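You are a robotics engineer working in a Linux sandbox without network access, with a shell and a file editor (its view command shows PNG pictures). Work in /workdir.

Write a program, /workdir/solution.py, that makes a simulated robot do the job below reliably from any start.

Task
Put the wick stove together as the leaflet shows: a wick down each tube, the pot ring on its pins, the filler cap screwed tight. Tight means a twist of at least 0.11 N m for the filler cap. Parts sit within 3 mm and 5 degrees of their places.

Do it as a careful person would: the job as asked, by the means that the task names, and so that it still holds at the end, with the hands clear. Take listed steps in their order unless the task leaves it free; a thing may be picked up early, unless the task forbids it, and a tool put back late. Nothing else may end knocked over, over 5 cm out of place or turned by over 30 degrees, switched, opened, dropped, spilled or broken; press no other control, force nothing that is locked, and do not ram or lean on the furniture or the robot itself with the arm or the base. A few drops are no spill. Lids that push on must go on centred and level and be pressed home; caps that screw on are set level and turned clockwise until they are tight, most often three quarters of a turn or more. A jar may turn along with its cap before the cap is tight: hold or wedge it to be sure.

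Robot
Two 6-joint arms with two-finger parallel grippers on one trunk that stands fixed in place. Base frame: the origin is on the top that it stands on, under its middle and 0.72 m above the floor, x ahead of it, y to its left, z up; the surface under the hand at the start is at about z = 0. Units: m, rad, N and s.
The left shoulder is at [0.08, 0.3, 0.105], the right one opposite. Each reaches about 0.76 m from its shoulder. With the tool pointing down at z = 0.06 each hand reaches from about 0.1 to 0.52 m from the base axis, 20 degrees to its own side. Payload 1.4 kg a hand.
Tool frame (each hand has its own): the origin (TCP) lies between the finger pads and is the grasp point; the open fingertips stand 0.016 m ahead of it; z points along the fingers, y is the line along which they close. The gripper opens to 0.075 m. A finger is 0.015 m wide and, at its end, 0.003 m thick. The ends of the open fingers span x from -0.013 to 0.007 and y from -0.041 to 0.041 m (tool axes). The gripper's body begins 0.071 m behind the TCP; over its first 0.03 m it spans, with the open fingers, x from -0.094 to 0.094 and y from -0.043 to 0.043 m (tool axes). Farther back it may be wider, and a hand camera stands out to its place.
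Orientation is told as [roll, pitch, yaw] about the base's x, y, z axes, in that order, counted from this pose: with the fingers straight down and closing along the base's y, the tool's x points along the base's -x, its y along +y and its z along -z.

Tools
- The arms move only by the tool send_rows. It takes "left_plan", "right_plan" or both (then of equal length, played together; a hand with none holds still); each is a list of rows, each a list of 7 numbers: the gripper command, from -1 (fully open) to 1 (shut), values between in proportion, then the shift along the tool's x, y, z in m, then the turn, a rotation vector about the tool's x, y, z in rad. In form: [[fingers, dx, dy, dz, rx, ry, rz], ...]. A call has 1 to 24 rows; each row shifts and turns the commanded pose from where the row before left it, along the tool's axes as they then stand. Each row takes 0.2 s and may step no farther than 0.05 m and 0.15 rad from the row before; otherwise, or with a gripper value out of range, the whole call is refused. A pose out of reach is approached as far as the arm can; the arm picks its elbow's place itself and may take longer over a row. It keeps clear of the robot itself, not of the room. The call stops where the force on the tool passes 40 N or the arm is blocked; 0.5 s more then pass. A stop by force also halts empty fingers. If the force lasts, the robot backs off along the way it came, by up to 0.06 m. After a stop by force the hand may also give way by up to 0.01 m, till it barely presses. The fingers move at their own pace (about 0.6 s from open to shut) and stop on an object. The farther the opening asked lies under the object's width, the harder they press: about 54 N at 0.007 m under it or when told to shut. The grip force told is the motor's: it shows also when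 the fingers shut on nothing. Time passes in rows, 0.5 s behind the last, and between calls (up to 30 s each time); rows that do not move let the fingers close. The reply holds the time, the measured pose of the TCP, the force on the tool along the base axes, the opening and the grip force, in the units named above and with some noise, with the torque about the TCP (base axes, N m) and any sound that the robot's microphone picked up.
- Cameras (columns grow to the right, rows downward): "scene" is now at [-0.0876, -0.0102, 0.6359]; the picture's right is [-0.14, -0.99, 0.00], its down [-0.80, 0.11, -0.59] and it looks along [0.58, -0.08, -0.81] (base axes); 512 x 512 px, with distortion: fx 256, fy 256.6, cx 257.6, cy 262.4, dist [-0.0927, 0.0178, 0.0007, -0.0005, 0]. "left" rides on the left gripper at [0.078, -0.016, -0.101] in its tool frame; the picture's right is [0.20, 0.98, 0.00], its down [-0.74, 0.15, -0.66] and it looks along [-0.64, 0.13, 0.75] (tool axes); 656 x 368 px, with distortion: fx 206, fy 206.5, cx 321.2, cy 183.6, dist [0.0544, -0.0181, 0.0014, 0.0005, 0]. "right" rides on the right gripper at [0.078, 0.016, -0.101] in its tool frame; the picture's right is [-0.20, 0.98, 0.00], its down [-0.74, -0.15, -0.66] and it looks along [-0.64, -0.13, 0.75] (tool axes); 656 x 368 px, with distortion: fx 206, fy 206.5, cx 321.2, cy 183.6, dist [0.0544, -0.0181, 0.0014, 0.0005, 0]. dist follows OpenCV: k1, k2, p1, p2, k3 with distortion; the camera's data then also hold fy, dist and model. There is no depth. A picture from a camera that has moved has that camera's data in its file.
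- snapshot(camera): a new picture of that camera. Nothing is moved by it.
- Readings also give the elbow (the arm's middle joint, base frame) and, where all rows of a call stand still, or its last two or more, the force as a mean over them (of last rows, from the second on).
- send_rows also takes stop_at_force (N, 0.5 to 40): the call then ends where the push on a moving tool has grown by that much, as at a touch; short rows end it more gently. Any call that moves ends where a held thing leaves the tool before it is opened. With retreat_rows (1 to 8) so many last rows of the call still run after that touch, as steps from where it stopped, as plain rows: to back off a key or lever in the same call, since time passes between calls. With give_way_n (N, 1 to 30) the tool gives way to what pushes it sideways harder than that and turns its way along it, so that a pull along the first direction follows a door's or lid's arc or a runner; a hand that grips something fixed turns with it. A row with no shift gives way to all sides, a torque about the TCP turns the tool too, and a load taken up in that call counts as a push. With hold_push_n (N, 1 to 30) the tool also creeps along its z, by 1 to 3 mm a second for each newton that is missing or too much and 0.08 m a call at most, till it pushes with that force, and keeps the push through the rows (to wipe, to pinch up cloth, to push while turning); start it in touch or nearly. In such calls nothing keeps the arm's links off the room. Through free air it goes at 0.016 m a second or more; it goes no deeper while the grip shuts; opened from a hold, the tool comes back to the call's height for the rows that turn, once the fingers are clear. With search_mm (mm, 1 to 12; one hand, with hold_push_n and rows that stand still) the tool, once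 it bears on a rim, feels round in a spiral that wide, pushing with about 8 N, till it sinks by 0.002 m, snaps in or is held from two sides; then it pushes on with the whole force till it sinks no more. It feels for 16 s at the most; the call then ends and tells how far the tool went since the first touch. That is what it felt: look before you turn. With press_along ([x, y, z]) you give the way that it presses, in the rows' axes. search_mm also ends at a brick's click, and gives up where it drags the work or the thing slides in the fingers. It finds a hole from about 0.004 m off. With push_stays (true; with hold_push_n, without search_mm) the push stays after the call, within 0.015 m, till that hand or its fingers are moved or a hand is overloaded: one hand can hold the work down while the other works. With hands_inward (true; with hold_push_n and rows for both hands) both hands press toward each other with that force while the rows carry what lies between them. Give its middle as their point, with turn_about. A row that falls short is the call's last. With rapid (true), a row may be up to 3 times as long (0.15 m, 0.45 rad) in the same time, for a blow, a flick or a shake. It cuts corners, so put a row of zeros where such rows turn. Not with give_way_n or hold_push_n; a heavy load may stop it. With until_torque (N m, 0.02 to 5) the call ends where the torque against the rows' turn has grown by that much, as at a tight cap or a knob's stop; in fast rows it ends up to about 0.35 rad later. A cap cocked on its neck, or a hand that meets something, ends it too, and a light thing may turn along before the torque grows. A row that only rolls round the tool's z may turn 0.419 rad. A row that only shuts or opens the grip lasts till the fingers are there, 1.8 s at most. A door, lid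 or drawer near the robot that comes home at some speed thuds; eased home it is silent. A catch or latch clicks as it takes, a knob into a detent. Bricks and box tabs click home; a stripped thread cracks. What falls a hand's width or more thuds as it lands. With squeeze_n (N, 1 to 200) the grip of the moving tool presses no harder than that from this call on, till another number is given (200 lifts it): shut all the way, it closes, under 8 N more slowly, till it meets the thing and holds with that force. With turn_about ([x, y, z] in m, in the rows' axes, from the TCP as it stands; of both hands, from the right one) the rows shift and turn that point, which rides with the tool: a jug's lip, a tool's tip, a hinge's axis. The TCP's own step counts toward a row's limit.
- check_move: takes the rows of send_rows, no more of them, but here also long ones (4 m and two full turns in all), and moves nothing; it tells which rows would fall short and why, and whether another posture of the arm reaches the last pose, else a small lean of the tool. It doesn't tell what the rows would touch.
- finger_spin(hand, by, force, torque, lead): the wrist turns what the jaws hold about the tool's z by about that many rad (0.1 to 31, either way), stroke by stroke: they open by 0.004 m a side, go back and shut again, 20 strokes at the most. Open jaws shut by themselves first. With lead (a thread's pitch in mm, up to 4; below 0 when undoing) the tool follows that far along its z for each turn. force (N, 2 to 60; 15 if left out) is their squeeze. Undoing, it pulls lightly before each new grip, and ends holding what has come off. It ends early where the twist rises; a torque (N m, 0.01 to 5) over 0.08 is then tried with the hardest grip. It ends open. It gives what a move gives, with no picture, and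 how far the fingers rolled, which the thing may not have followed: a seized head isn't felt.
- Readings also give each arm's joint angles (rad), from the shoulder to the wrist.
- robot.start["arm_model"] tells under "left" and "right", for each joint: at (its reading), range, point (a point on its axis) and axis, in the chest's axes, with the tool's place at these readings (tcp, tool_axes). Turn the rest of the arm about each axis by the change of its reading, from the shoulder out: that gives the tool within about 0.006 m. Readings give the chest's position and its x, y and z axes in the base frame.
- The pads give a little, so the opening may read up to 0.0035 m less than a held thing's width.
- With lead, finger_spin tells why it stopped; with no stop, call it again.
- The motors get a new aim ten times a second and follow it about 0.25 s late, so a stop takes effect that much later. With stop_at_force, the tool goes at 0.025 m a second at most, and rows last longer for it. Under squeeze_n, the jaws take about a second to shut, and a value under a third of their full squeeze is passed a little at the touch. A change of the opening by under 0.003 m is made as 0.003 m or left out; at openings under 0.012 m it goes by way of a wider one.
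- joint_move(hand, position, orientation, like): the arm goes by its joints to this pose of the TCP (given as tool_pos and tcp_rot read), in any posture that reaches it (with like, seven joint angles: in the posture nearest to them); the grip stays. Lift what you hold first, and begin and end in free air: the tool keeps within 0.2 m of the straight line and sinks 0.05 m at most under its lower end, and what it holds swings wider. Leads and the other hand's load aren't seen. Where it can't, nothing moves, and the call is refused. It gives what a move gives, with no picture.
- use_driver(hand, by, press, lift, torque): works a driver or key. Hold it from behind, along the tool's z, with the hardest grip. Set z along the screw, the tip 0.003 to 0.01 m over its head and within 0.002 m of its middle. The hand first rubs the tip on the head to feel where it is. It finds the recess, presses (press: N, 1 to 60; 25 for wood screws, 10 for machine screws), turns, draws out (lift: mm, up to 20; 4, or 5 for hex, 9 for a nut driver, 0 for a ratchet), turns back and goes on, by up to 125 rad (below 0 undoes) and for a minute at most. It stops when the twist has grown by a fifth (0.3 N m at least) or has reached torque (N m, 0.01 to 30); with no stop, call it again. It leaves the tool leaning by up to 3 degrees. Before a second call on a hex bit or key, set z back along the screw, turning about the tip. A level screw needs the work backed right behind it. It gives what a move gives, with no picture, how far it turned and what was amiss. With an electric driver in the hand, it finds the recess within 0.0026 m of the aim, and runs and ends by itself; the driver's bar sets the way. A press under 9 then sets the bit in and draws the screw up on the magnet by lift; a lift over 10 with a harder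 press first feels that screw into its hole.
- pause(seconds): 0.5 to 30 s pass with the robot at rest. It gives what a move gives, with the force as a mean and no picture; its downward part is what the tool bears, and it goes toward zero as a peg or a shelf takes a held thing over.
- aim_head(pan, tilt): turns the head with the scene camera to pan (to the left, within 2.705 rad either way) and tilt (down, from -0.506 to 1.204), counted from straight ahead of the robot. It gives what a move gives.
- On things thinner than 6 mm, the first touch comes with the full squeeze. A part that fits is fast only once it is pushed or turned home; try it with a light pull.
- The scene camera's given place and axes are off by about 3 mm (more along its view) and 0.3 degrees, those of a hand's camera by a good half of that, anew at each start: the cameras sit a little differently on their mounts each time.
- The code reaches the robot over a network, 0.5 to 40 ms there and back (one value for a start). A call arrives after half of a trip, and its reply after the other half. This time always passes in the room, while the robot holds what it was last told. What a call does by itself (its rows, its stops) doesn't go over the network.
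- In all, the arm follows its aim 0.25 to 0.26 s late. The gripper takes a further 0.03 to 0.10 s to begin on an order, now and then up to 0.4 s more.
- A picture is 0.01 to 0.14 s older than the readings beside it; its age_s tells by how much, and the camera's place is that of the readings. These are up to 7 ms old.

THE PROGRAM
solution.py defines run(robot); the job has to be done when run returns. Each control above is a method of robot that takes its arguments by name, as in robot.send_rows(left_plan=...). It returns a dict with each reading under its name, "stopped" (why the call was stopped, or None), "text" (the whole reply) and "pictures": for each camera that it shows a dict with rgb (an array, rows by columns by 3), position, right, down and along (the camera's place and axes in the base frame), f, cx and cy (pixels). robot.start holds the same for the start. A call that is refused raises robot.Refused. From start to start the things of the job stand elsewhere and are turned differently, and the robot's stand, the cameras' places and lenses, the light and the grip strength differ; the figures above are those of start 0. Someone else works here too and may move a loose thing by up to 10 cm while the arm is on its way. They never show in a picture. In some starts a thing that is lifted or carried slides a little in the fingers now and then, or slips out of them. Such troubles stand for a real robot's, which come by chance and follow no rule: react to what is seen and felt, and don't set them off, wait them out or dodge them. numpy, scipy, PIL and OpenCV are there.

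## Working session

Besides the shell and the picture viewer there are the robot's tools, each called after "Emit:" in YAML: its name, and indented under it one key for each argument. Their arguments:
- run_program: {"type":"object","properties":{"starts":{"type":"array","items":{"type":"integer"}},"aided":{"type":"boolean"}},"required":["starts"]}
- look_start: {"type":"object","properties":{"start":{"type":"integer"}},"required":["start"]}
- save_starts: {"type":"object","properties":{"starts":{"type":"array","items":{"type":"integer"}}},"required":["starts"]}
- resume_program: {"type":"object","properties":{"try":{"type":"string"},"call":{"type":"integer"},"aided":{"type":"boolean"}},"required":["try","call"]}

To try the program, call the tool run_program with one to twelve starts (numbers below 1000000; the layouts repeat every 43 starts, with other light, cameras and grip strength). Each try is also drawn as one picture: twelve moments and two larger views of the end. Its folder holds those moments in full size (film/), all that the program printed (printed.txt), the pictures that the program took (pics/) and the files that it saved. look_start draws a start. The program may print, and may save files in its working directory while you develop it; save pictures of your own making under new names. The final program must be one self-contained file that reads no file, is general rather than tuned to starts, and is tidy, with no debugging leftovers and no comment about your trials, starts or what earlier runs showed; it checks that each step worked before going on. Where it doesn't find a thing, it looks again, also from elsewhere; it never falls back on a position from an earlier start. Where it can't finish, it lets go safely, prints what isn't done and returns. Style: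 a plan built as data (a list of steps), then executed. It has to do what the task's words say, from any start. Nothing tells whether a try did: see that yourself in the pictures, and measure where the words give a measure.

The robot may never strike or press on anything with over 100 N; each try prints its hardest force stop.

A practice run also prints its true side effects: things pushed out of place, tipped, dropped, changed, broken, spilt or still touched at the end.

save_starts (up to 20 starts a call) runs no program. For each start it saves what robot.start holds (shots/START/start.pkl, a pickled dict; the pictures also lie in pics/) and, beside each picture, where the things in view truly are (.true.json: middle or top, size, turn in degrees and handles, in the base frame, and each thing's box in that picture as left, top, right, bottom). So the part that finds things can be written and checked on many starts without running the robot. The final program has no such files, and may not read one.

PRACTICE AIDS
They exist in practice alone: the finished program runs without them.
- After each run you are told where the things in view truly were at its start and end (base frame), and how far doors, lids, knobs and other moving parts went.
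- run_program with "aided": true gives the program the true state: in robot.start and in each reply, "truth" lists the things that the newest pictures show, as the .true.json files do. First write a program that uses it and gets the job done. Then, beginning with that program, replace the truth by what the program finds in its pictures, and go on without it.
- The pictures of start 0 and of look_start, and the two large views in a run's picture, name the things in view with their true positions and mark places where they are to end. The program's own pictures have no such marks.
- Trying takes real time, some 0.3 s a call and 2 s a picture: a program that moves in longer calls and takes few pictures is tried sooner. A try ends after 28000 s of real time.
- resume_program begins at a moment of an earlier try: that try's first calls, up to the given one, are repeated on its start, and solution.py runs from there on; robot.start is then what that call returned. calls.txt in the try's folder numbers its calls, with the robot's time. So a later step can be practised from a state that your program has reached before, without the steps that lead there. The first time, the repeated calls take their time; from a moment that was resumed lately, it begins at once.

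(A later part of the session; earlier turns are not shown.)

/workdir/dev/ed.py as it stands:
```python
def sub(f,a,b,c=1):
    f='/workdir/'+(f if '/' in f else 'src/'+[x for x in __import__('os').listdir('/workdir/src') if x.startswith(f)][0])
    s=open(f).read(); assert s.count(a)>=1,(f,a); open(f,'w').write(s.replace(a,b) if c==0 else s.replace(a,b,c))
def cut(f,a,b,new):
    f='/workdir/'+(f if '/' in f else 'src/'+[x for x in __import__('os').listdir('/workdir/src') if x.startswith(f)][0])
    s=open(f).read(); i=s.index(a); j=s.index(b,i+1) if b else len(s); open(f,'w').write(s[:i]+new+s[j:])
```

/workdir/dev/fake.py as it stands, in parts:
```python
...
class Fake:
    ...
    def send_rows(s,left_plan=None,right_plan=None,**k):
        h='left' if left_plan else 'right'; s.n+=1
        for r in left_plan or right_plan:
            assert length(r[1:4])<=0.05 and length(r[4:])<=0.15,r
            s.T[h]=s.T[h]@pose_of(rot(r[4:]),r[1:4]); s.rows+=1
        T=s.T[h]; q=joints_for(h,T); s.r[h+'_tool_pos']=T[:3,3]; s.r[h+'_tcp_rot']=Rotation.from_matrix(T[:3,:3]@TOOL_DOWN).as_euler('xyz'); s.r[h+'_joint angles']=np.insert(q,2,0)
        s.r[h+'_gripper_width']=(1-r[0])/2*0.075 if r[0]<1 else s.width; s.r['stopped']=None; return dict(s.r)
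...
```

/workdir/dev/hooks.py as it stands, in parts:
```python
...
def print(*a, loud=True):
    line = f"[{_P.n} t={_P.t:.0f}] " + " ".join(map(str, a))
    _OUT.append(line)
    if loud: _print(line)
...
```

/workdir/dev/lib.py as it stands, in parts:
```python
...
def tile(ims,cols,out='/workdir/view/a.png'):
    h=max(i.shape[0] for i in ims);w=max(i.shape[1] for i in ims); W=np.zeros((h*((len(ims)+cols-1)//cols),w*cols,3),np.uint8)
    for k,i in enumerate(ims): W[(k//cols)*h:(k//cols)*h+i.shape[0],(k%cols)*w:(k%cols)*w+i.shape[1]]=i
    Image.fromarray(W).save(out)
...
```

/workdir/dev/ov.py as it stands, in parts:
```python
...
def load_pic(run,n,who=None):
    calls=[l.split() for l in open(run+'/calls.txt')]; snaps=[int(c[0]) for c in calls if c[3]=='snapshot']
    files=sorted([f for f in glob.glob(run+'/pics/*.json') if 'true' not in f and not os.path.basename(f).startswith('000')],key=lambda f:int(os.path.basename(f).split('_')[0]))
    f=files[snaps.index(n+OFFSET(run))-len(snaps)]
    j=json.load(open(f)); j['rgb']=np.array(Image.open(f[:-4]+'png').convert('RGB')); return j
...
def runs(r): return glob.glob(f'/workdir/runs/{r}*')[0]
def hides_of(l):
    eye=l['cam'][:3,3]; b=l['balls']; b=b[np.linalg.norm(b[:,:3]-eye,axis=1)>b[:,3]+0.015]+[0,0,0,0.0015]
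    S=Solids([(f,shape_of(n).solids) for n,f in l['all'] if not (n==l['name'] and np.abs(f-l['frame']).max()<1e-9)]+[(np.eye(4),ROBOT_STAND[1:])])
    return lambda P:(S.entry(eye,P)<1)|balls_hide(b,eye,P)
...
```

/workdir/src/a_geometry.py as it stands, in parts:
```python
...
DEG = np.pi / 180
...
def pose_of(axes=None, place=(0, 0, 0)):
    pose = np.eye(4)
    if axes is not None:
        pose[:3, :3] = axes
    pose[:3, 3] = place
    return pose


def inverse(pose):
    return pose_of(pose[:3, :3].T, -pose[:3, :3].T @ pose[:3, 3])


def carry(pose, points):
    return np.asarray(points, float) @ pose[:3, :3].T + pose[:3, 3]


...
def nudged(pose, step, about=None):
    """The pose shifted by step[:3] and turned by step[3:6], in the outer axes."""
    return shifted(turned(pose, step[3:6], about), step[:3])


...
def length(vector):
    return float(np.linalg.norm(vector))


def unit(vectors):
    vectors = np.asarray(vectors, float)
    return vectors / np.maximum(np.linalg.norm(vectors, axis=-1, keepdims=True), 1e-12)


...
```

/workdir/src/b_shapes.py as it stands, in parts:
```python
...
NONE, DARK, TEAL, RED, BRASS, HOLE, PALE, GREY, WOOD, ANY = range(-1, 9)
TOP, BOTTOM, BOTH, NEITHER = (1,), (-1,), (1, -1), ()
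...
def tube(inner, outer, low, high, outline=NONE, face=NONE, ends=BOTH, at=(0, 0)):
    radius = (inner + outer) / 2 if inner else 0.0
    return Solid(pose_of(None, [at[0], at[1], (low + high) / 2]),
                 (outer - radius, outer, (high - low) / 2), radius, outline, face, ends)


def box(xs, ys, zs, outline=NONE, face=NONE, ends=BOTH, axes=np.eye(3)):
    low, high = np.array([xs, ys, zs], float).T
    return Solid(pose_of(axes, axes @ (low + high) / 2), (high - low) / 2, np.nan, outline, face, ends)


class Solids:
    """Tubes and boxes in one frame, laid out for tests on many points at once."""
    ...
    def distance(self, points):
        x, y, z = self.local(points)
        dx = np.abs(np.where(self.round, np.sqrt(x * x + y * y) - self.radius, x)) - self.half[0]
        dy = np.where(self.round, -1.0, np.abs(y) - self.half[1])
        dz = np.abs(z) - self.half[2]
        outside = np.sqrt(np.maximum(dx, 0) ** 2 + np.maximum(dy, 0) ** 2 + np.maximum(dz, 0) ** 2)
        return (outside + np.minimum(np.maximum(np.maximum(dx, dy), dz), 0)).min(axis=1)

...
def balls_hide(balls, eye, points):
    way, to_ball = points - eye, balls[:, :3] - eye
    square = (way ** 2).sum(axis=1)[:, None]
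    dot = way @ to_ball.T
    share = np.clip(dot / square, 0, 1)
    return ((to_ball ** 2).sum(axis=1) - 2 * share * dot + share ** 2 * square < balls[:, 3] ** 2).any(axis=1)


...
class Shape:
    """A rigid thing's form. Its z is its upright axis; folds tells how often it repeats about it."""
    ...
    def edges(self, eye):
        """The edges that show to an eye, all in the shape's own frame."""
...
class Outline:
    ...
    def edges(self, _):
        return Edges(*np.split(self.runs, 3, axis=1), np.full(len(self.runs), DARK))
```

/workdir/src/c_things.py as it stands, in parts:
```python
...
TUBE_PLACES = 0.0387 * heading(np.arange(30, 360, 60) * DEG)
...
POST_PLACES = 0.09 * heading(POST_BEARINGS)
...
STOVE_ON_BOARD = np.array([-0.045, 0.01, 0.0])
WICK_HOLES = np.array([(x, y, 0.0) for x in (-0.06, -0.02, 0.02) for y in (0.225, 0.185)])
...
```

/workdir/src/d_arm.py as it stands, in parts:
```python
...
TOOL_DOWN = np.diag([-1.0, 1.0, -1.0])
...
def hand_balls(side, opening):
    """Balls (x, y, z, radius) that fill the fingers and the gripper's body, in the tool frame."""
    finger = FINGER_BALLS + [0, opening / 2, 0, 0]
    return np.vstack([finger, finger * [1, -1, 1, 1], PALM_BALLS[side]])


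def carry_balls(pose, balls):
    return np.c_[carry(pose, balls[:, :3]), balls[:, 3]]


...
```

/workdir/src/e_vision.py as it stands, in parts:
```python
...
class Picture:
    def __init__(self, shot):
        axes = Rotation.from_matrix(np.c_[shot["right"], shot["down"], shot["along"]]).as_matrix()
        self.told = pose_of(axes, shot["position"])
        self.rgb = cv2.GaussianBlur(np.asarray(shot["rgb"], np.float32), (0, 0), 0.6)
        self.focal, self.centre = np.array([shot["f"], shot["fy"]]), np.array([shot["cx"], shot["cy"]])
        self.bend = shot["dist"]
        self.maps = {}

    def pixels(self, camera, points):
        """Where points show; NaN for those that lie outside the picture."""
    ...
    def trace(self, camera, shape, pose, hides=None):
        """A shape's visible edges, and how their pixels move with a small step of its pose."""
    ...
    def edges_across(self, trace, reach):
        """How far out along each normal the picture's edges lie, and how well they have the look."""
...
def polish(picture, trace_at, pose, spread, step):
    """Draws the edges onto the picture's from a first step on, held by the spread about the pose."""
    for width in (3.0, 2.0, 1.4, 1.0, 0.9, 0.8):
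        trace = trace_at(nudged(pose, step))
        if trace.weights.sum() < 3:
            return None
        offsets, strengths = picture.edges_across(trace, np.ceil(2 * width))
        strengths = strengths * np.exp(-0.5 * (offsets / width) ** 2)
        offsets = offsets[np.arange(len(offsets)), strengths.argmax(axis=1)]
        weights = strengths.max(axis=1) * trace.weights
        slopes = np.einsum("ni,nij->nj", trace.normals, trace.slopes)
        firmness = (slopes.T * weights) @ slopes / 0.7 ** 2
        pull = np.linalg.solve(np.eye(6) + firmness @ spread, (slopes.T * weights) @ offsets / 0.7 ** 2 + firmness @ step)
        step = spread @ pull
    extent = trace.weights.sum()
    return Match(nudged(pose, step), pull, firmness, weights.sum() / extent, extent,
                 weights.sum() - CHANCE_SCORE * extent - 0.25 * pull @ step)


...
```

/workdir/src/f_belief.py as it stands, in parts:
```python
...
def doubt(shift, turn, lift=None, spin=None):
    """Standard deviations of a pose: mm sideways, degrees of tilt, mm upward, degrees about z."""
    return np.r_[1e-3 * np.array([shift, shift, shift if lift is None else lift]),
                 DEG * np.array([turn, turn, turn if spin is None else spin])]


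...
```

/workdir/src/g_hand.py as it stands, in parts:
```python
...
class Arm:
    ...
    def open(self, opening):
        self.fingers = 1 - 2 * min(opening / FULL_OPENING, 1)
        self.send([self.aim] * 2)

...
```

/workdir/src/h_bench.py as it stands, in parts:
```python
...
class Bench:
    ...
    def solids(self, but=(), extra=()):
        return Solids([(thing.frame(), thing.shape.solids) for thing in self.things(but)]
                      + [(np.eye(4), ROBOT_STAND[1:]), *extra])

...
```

```bash
cd /workdir && cat > dev/dims.py <<'E'
from ov import *
import copy
def refine(make,g,views,fixed=(),loose=doubt(3,1),its=(2,1.5,1.2,1,0.9,0.8,0.8),ps=0.002,lens=False,bias=False,report=None):
    """views: (pic,cam,pose,hides); every view has its own free pose"""
    names=[k for k in g if k not in fixed]; g=dict(g); g0=dict(g); x=np.zeros((len(views),6))
    ex=(['f','fy','cx','cy','k1','k2'] if lens else [])+([f'b{k}' for k in range(9)] if bias else []); e=np.zeros(len(ex)); m=len(names)+len(ex)
    def lensed(pic,e):
        if not lens: return pic
        p=copy.copy(pic); p.focal=pic.focal+e[0]+np.array([0,e[1]]); p.centre=pic.centre+e[2:4]; p.bend=list(pic.bend); p.bend[0]+=e[4]/100; p.bend[1]+=e[5]/100; return p
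    for width in its:
        S=make(g); S2=[make({**g,k:g[k]+1e-7}) for k in names]; A=np.zeros((m,m)); b=np.zeros(m); tot=got=0; back=[]; rows=[]
        for v,(pic0,cam,pose,hides) in enumerate(views):
            pic=lensed(pic0,e); P=nudged(pose,x[v]); tr=pic.trace(cam,S,P,hides)
            if len(tr.looks)<3: continue
            eye=carry(inverse(P),cam[:3,3]); E=S.edges(eye); W=carry(P,E.points); ar=pic.pixels(cam,W[:,None]+1e-4*np.eye(4,3,-1)); seen=~np.isnan(ar).any(axis=(1,2))
            if hides: seen[seen]=~hides(W[seen])
            if bias: tr=tr._replace(pixels=tr.pixels+tr.normals*e[-9:][tr.looks][:,None])
            off,st=pic.edges_across(tr,np.ceil(2*width)); st=st*np.exp(-0.5*(off/width)**2); r=off[np.arange(len(off)),st.argmax(1)]; w=st.max(1)*tr.weights
            sl=np.einsum('ni,nij->nj',tr.normals,tr.slopes); J=np.zeros((len(r),m))
            for k,s2 in enumerate(S2):
                E2=s2.edges(eye)
                if len(E2.points)==len(E.points): J[:,k]=(sl[:,:3]*((E2.points-E.points)[seen]@P[:3,:3].T)).sum(1)/1e-7
            if lens:
                for k in range(6): J[:,len(names)+k]=np.nan_to_num(((lensed(pic0,e+1e-4*np.eye(len(e))[k]).pixels(cam,W[seen])-ar[seen,0])*tr.normals).sum(1)/1e-4)
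            if bias: J[np.arange(len(r)),m-9+tr.looks]=1
            V=np.linalg.inv((sl.T*w)@sl/0.5+np.diag(loose**-2)); C=(J.T*w)@sl/0.5; bv=(sl.T*w)@r/0.5-x[v]/loose**2
            A+=(J.T*w)@J/0.5-C@V@C.T; b+=(J.T*w)@r/0.5-C@V@bv; back.append((v,V,C,bv)); tot+=tr.weights.sum(); got+=w.sum()
            rows.append(np.c_[E.points[seen],r,w,tr.pixels,np.full(len(r),np.arcsin(unit(eye-S.middle)[2])),tr.weights,tr.looks,np.linalg.norm(sl[:,:3],axis=1)])
        pri=1/np.r_[[ps]*len(names),[2]*len(ex)]**2; cur=np.r_[[g[k]-g0[k] for k in names],e]
        d=np.linalg.solve(A+np.diag(pri),b-pri*cur)
        for v,V,C,bv in back: x[v]+=V@(bv-C.T@d)
        for k,nm in enumerate(names): g[nm]+=d[k]
        e+=d[len(names):]
    print(f'score {got/tot:.3f}',' '.join(f'{k}={g[k]*1000:.2f}' for k in names),' '.join(f'{k}={v:.2f}' for k,v in zip(ex,e)))
    return g,[nudged(v[2],x[i]) for i,v in enumerate(views)],np.vstack(rows)
E
cat > dev/t3.py <<'E'
from dims import *
views=[]
for k in (3,5,7):
    L=pickle.load(open(f'runs/009_start{k}/log.pkl','rb')); C=pickle.load(open(f'runs/009_start{k}/cams.pkl','rb')); seen={'left':0,'right':0}
    for c in C:
        seen[c['h']]+=1
        if seen[c['h']]>26 or seen[c['h']]%3: continue
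        t=[o for o in c['r']['truth'] if o['name']=='stove tank'][0]['centre']; S=pose_of(None,[t[0],t[1]+0.021,0.015]); cam=c['cam']
        tool=cam@inverse(inverse(pose_of(Rotation.from_euler('xyz',c['r'][c['h']+'_tcp_rot']).as_matrix()@TOOL_DOWN,c['r'][c['h']+'_tool_pos']))@c['told'])
        b=carry_balls(tool,hand_balls(c['h'],0.075)[:-6])+[0,0,0,0.003]
        views.append((Picture(L[c['i']]['pic']),cam,S,(lambda b,eye:lambda P:balls_hide(b,eye,P))(b,cam[:3,3])))
run=runs('012'); L=pickle.load(open(run+'/log.pkl','rb'))
for l in L:
    if l['name']=='stove' and l['n'] in (4,6,11,29,31,38,39,79,81,88,89,109,111,117,118):
        views.append((Picture(load_pic(run,l['n'])),l['cam'],l['frame'],hides_of(dict(l,all=[a for a in l['all'] if a[0]!='wick']))))
print(len(views))
def make(g):
    H=WICK_HOLES-STOVE_ON_BOARD
    return Shape([tube(0,g['R'],g['z0'],g['z1'],TEAL),tube(0,0.045,0.046,0.085),tube(0,g['pr'],g['p0'],g['p1'],GREY),tube(0,g['br'],0.09,g['b1'],face=ANY,ends=TOP),tube(0.0535,0.0615,0.09,0.097),
      box((-0.012,0.012),(-0.125,-0.1),(0.02,0.046)),tube(0,g['sr'],g['s0'],g['s1'],TEAL,ends=NEITHER,at=(0,-g['ny'])),tube(g['ni'],g['no'],0.061,g['n1'],BRASS,BRASS,TOP,(0,-g['ny']))]
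      +[tube(0,g['hr'],0.089,g['h1'],face=HOLE,ends=TOP,at=p) for p in unit(TUBE_PLACES)*g['hR']]
      +[tube(0,g['or'],0.046,g['o1'],DARK,ends=TOP,at=p) for p in unit(POST_PLACES)*g['oR']]+[tube(0,g['ir'],0.1826,0.191,ANY,ends=NEITHER,at=p) for p in unit(POST_PLACES)*g['oR']]
      +[tube(0,g['wr'],0.03,g['w1'],PALE,ends=TOP,at=p) for p in H],folds=1)
g=dict(R=.102,z0=.002,z1=.046,pr=.0706,p0=.085,p1=.091,br=.0242,b1=.0984,sr=.0145,s0=.025,s1=.061,ny=.1277,ni=.0065,no=.0102,n1=.069,hr=.0066,h1=.091,hR=.0387,o1=.1796,oR=.09,ir=.003,wr=.0039,w1=.058); g['or']=.0059
if __name__=='__main__':
    refine(make,g,views,list(g),its=(2,1.5,1,.8),lens=True)
    g2,P,R=refine(make,g,views,('s0','s1','w1'),lens=True,bias=True,its=(2,1.5,1,.8,.8))
    g2,P,R=refine(make,g,views,('s0','s1','w1'),its=(2,1.5,1,.8,.8))
    S=make(g2); D=np.array([np.abs(Solids([(np.eye(4),[s])]).distance(R[:,:3])) for s in S.solids]); D[[1,4,5]]=9; sid=D.argmin(0)
    for nm,ids in dict(tank=[0],plate=[2],boss=[3],spout=[6],neck=[7],holes=range(8,14),posts=range(14,17),pins=range(17,20),wicks=range(20,26)).items():
        s=S.solids[list(ids)[0]]; zz=(R[:,2]-s.pose[2,3])/s.half[2]
        for part,msk in (('top',zz>0.999),('flank',abs(zz)<0.999),('bottom',zz<-0.999)):
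            out=''
            for lo,hi in ((-10,15),(15,30),(30,45),(45,60),(60,90)):
                m=np.isin(sid,list(ids))&msk&(R[:,7]>lo*DEG)&(R[:,7]<hi*DEG)
                out+=f' | {np.average(R[m,3]/R[m,10]*1000,weights=R[m,4]):+.2f}mm q{R[m,4].sum()/R[m,8].sum():.2f}' if R[m,4].sum()>5 else ' |              '
            if 'mm' in out: print(f'{nm:6}{part:7}',out)
E
time python3 dev/t3.py
```

```text
63
score 0.714  f=-0.75 fy=0.06 cx=-0.85 cy=-1.15 k1=-0.07 k2=-0.02
score 0.752 R=101.38 z0=6.09 z1=46.66 pr=70.70 p0=85.89 p1=91.29 br=24.20 b1=98.97 sr=14.20 ny=127.56 ni=5.87 no=11.18 n1=67.81 hr=6.19 h1=91.57 hR=38.91 o1=180.39 oR=89.91 ir=2.96 wr=3.76 or=5.92 f=-0.34 fy=0.17 cx=-0.54 cy=-0.71 k1=0.03 k2=-0.02 b0=-0.23 b1=0.22 b2=0.00 b3=-0.77 b4=0.07 b5=0.16 b6=0.06 b7=0.00 b8=-0.02
score 0.748 R=101.43 z0=5.98 z1=46.98 pr=70.69 p0=85.94 p1=91.31 br=24.15 b1=98.98 sr=14.46 ny=127.49 ni=6.56 no=10.44 n1=67.48 hr=6.24 h1=91.56 hR=38.87 o1=180.32 oR=89.83 ir=2.95 wr=3.90 or=5.74 
tank  top      | +0.28mm q0.33 | -0.03mm q0.80 | -0.08mm q0.78 | -0.04mm q0.82 | -0.03mm q0.85
tank  flank    | +0.15mm q0.64 | +0.17mm q0.66 | +0.29mm q0.74 | +0.25mm q0.81 | +0.28mm q0.81
tank  bottom   | +0.12mm q0.84 | +0.01mm q0.81 | -0.02mm q0.81 | +0.02mm q0.70 | +0.02mm q0.80
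plate top      |               | +0.12mm q0.68 | +0.01mm q0.79 | -0.02mm q0.83 | +0.04mm q0.74
plate flank    |               | +0.26mm q0.73 | +0.20mm q0.71 | +0.25mm q0.85 | +0.30mm q0.68
plate bottom   | +0.02mm q0.55 | +0.05mm q0.36 | +0.02mm q0.54 | -0.14mm q0.62 | -0.15mm q0.57
boss  flank    | -0.01mm q0.62 | -0.02mm q0.58 | +0.03mm q0.70 | -0.01mm q0.73 | -0.07mm q0.78
spout flank    | -0.32mm q0.54 | +0.28mm q0.70 | -0.01mm q0.87 | -0.10mm q0.78 | -0.05mm q0.68
neck  top      | -0.18mm q0.38 | -0.03mm q0.27 | -0.30mm q0.41 | -0.28mm q0.33 | +0.07mm q0.65
neck  flank    | +0.03mm q0.73 |               | +0.01mm q0.65 | -0.27mm q0.58 | -0.19mm q0.89
holes flank    | -0.06mm q0.30 | +0.12mm q0.56 | -0.00mm q0.71 | +0.01mm q0.71 | -0.04mm q0.75
posts top      | +0.02mm q0.77 | -0.12mm q0.78 | -0.09mm q0.61 | -0.07mm q0.77 | -0.09mm q0.77
posts flank    | -0.02mm q0.92 | -0.04mm q0.87 | -0.06mm q0.88 | -0.05mm q0.91 | -0.07mm q0.76
pins  flank    | -0.04mm q0.63 | +0.03mm q0.62 | +0.03mm q0.80 | -0.02mm q0.69 | -0.07mm q0.65
wicks top      | +0.07mm q0.64 | -0.01mm q0.83 | +0.02mm q0.81 | -0.18mm q0.85 | -0.22mm q0.87
wicks flank    | +0.04mm q0.68 | +0.03mm q0.83 | +0.11mm q0.54 | +0.06mm q0.64 | +0.13mm q0.53
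real	0m22.294s
user	0m24.844s
sys	0m0.541s
```

```bash
cd /workdir && python3 - <<'E'
import sys; sys.path.insert(0,'dev')
from ed import *
sub('e_','np.array([shot["cx"], shot["cy"]])','np.array([shot["cx"], shot["cy"]]) - 0.5')
E
cat > dev/t.py <<'E'
from t3 import *
g.update(z0=.006,z1=.047,R=.1015)
g2,P,R=refine(make,g,views,('s0','s1','w1'),its=(2,1.5,1,.8,.8))
shot=load_pic(runs('011'),50); a=cv2.resize(np.ascontiguousarray(shot['rgb'][20:230,0:300][::-1,::-1]),None,fx=4.5,fy=4.5,interpolation=cv2.INTER_CUBIC); tile([a],1)
E
python3 dev/t.py; python3 dev/fing.py | tail -2 ; python3 dev/t.py >/dev/null
```

```text
63
score 0.750 R=101.48 z0=5.80 z1=46.99 pr=70.74 p0=85.77 p1=91.27 br=24.17 b1=98.89 sr=14.51 ny=127.54 ni=6.54 no=10.44 n1=67.03 hr=6.25 h1=91.47 hR=38.92 o1=180.25 oR=89.91 ir=2.95 wr=3.90 or=5.74 
6 [0.43 0.64 0.81] [ 0. -0. -0.] [-0.06 -0.    0.03] sd [1.8 1.2 2.1] [0.14 0.05 0.12] L/R [ 0.   0.1 -0.8] [-0.13 -0.02  0.11] [ 0.  -0.1  0.8] [ 0.02  0.01 -0.05]
[[-0.0278, 0.0375, -0.012], [-0.0087, 0.0375, 0.0135], [-0.0023, 0.0375, 0.0165], [0.0065, 0.0388, 0.0188], [0.0061, 0.0441, -0.008]]
```

View /workdir/view/a.png

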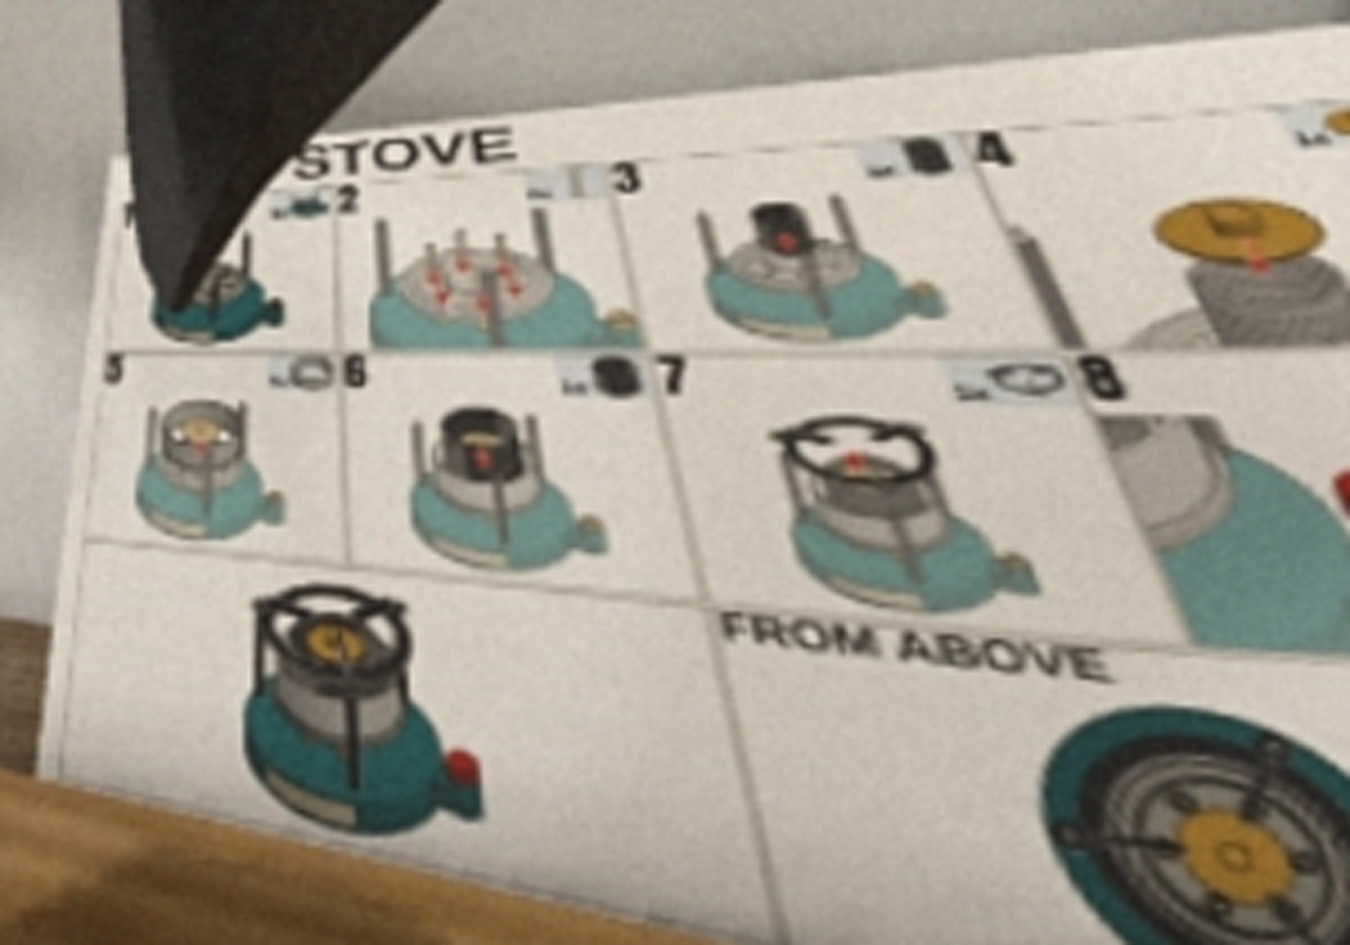

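```bash
cd /workdir && cat > solution.py <<'E'
import numpy as np
from scipy.spatial.transform import Rotation
def run(robot):
    r=robot.start
    R=Rotation.from_euler("xyz",r["left_tcp_rot"]).as_matrix()@np.diag([-1.,1,-1])
    for k in range(9):
        d=R.T@[0,0,-0.005]
        r=robot.send_rows(left_plan=[[1,*map(float,d),0,0,0],[1,0,0,0,0,0,0]])
        t=robot.snapshot(camera="right")["truth"]
        print(r["left_tool_pos"],r["left_force"],r["stopped"],[(o["centre"],o["foot_top_z"],o["tilt"]) for o in t if "waxed" in o["name"] and o["centre"][1]<0.1])
E
```

```text
(no output)
```

Emit:
resume_program:
  try: "012_start3"
  call: 69
  aided: true

```text
start 3: the program ran to its end; ended at 107 s after 18 calls; force stops 0; side effects: ks tank is still touched; ks wick is still touched; picture: runs/013_start3/film.png
truly, at the start (base frame, m): waxed wick middle [0.3, 0.195, 0.044], turned -90.0 degrees; waxed wick middle [0.34, 0.195, 0.044], turned -90.0 degrees; waxed wick middle [0.38, 0.195, 0.044], turned -90.0 degrees; waxed wick middle [0.3, 0.155, 0.044], turned -90.0 degrees; waxed wick middle [0.34, 0.155, 0.044], turned -90.0 degrees; waxed wick middle [0.38, 0.155, 0.044], turned -90.0 degrees; inner sleeve middle [0.522, 0.166, 0.053], turned -168.0 degrees; outer sleeve middle [0.203, 0.351, 0.055], turned 36.0 degrees; wind shield middle [0.452, 0.345, 0.043], turned -105.0 degrees; flame spreader middle [0.204, -0.363, 0.028], turned 59.0 degrees; pot ring middle [0.42, -0.336, 0.039], turned -90.0 degrees; filler cap middle [0.295, -0.246, 0.024], turned -96.0 degrees; wick stove leaflet middle [0.628, -0.29, 0.133], turned -90.0 degrees; stove tank middle [0.315, -0.041, 0.111], turned -90.0 degrees; wick board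 middle [0.36, -0.03, 0.022], turned -90.0 degrees
truly, at the end (base frame, m): waxed wick middle [0.349, 0.0, 0.096], turned -70.0 degrees; waxed wick middle [0.34, 0.195, 0.044], turned -90.0 degrees; waxed wick middle [0.38, 0.195, 0.044], turned -90.0 degrees; waxed wick middle [0.3, 0.155, 0.044], turned -90.0 degrees; waxed wick middle [0.34, 0.155, 0.044], turned -90.0 degrees; waxed wick middle [0.38, 0.155, 0.044], turned -90.0 degrees; inner sleeve middle [0.522, 0.166, 0.053], turned -168.0 degrees; outer sleeve middle [0.203, 0.351, 0.055], turned 36.0 degrees; wind shield middle [0.452, 0.345, 0.043], turned -105.0 degrees; pot ring middle [0.42, -0.336, 0.039], turned -90.0 degrees; filler cap middle [0.295, -0.246, 0.024], turned -96.0 degrees; stove tank middle [0.315, -0.041, 0.111], turned -90.0 degrees; wick board middle [0.36, -0.03, 0.022], turned -90.0 degrees; wick stove leaflet middle [0.628, -0.29, 0.133], turned -90.0 degrees
[0.3496, -0.0006, 0.1231] [-0.4, -0.7, 1.0] None [([0.349, -0.001, 0.096], [0.067, 0.125], 0)]
[0.3506, -0.0005, 0.1228] [-0.2, -1.2, 5.8] None [([0.349, -0.001, 0.096], [0.067, 0.125], 0)]
[0.3505, -0.0005, 0.1225] [-0.3, -2.2, 7.9] None [([0.349, -0.001, 0.096], [0.067, 0.125], 0)]
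[0.3499, -0.0003, 0.1222] [-1.6, -1.0, 8.4] None [([0.349, -0.001, 0.096], [0.067, 0.125], 1)]
[0.3498, -0.0001, 0.122] [-2.1, 1.5, 7.5] None [([0.349, -0.001, 0.096], [0.067, 0.126], 1)]
[0.35, -0.0002, 0.1217] [-3.2, 0.1, 12.2] None [([0.349, -0.001, 0.096], [0.067, 0.125], 1)]
[0.3498, -0.0002, 0.1215] [-3.6, 0.3, 13.6] None [([0.349, -0.001, 0.096], [0.067, 0.125], 1)]
[0.3496, -0.0001, 0.1212] [-5.0, 2.1, 14.3] None [([0.349, -0.001, 0.096], [0.067, 0.125], 1)]
[0.3495, -0.0, 0.1206] [-5.0, 2.6, 12.5] None [([0.349, 0.0, 0.096], [0.067, 0.125], 1)]
```

```bash
cd /workdir && cat > solution.py <<'E'
import numpy as np
from scipy.spatial.transform import Rotation
def run(robot):
    r=robot.start
    R=Rotation.from_euler("xyz",r["left_tcp_rot"]).as_matrix()@np.diag([-1.,1,-1])
    def show(r):
        t=robot.snapshot(camera="right")["truth"]
        print(r["left_tool_pos"],r["left_force"],r["stopped"],[(o["centre"],o["foot_top_z"],o["tilt"]) for o in t if "waxed" in o["name"] and o["centre"][1]<0.1])
    side=-0.010*R[:,2]*[1,1,0]
    show(robot.send_rows(left_plan=[[1,*map(float,R.T@(side+[0,0,-0.025])),0,0,0]]+[[1,0,0,0,0,0,0]]*4))
    for n in (5,12,20,28):
        show(robot.send_rows(left_plan=[[1,0,0,0,0,0,0]]*12,hold_push_n=n,press_along=[float(v) for v in R.T@[0,0,-1]]))
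E
```

```text
(no output)
```

Emit:
resume_program:
  try: "012_start3"
  call: 73
  aided: true

```text
start 3: the program ran to its end; ended at 114 s after 10 calls; force stops 0; side effects: ks tank is still touched; picture: runs/014_start3/film.png
truly, at the start (base frame, m): waxed wick middle [0.3, 0.195, 0.044], turned -90.0 degrees; waxed wick middle [0.34, 0.195, 0.044], turned -90.0 degrees; waxed wick middle [0.38, 0.195, 0.044], turned -90.0 degrees; waxed wick middle [0.3, 0.155, 0.044], turned -90.0 degrees; waxed wick middle [0.34, 0.155, 0.044], turned -90.0 degrees; waxed wick middle [0.38, 0.155, 0.044], turned -90.0 degrees; inner sleeve middle [0.522, 0.166, 0.053], turned -168.0 degrees; outer sleeve middle [0.203, 0.351, 0.055], turned 36.0 degrees; wind shield middle [0.452, 0.345, 0.043], turned -105.0 degrees; flame spreader middle [0.204, -0.363, 0.028], turned 59.0 degrees; pot ring middle [0.42, -0.336, 0.039], turned -90.0 degrees; filler cap middle [0.295, -0.246, 0.024], turned -96.0 degrees; wick stove leaflet middle [0.628, -0.29, 0.133], turned -90.0 degrees; stove tank middle [0.315, -0.041, 0.111], turned -90.0 degrees; wick board middle [0.36, -0.03, 0.022], turned -90.0 degrees
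truly, at the end (base frame, m): waxed wick middle [0.349, -0.001, 0.094], turned -68.0 degrees; waxed wick middle [0.34, 0.195, 0.044], turned -90.0 degrees; waxed wick middle [0.38, 0.195, 0.044], turned -90.0 degrees; waxed wick middle [0.3, 0.155, 0.044], turned -90.0 degrees; waxed wick middle [0.34, 0.155, 0.044], turned -90.0 degrees; waxed wick middle [0.38, 0.155, 0.044], turned -90.0 degrees; inner sleeve middle [0.522, 0.166, 0.053], turned -168.0 degrees; outer sleeve middle [0.203, 0.351, 0.055], turned 36.0 degrees; wind shield middle [0.452, 0.345, 0.043], turned -105.0 degrees; pot ring middle [0.42, -0.336, 0.039], turned -90.0 degrees; filler cap middle [0.295, -0.246, 0.024], turned -96.0 degrees; stove tank middle [0.315, -0.041, 0.111], turned -90.0 degrees; wick board middle [0.36, -0.03, 0.022], turned -90.0 degrees; wick stove leaflet middle [0.628, -0.29, 0.133], turned -90.0 degrees
[0.344, -0.0006, 0.1448] [0.0, -0.5, -0.2] None [([0.348, -0.001, 0.094], [0.065, 0.123], 0)]
[0.3445, 0.0006, 0.1401] [-0.7, -0.1, 6.4] None [([0.349, -0.001, 0.094], [0.065, 0.123], 2)]
[0.345, 0.0016, 0.139] [-4.1, 1.0, 11.3] None [([0.349, -0.001, 0.094], [0.065, 0.123], 2)]
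[0.3579, -0.0195, 0.1207] [-2.2, -1.2, 10.6] None [([0.349, -0.001, 0.094], [0.065, 0.123], 0)]
[0.3568, -0.0267, 0.114] [-12.5, 6.5, 23.9] None [([0.349, -0.001, 0.094], [0.065, 0.123], 0)]
```

```bash
cd /workdir && cat > dev/t.py <<'E'
from lib import *
best=[]
for f in glob.glob('runs/00[5678]*/pics/*_right.json'):
    j=json.load(open(f)); p=np.array(j['position']); a=np.array(j['along']); st=f.split('start')[1].split('/')[0]
    t=[o for o in json.load(open(f'shots/{st}/pics/000_scene.true.json'))['things'] if 'leaflet' in o['name']][0]['centre']
    d=np.array(t)+[0.03,-0.04,0.05]-p
    if unit(d)@a>0.7: best.append((round(length(d),3),f))
best.sort(); print(best[:5])
ims=[cv2.resize(np.array(Image.open(f[:-4]+'png').convert('RGB'))[::-1,::-1],None,fx=2.4,fy=2.4,interpolation=cv2.INTER_CUBIC) for _,f in best[:2]]; tile(ims,1)
E
python3 dev/t.py
```

```text
[(0.291, 'runs/005_start1/pics/026_right.json'), (0.292, 'runs/005_start1/pics/016_right.json'), (0.295, 'runs/005_start1/pics/022_right.json'), (0.298, 'runs/005_start1/pics/019_right.json'), (0.298, 'runs/005_start1/pics/029_right.json')]
```

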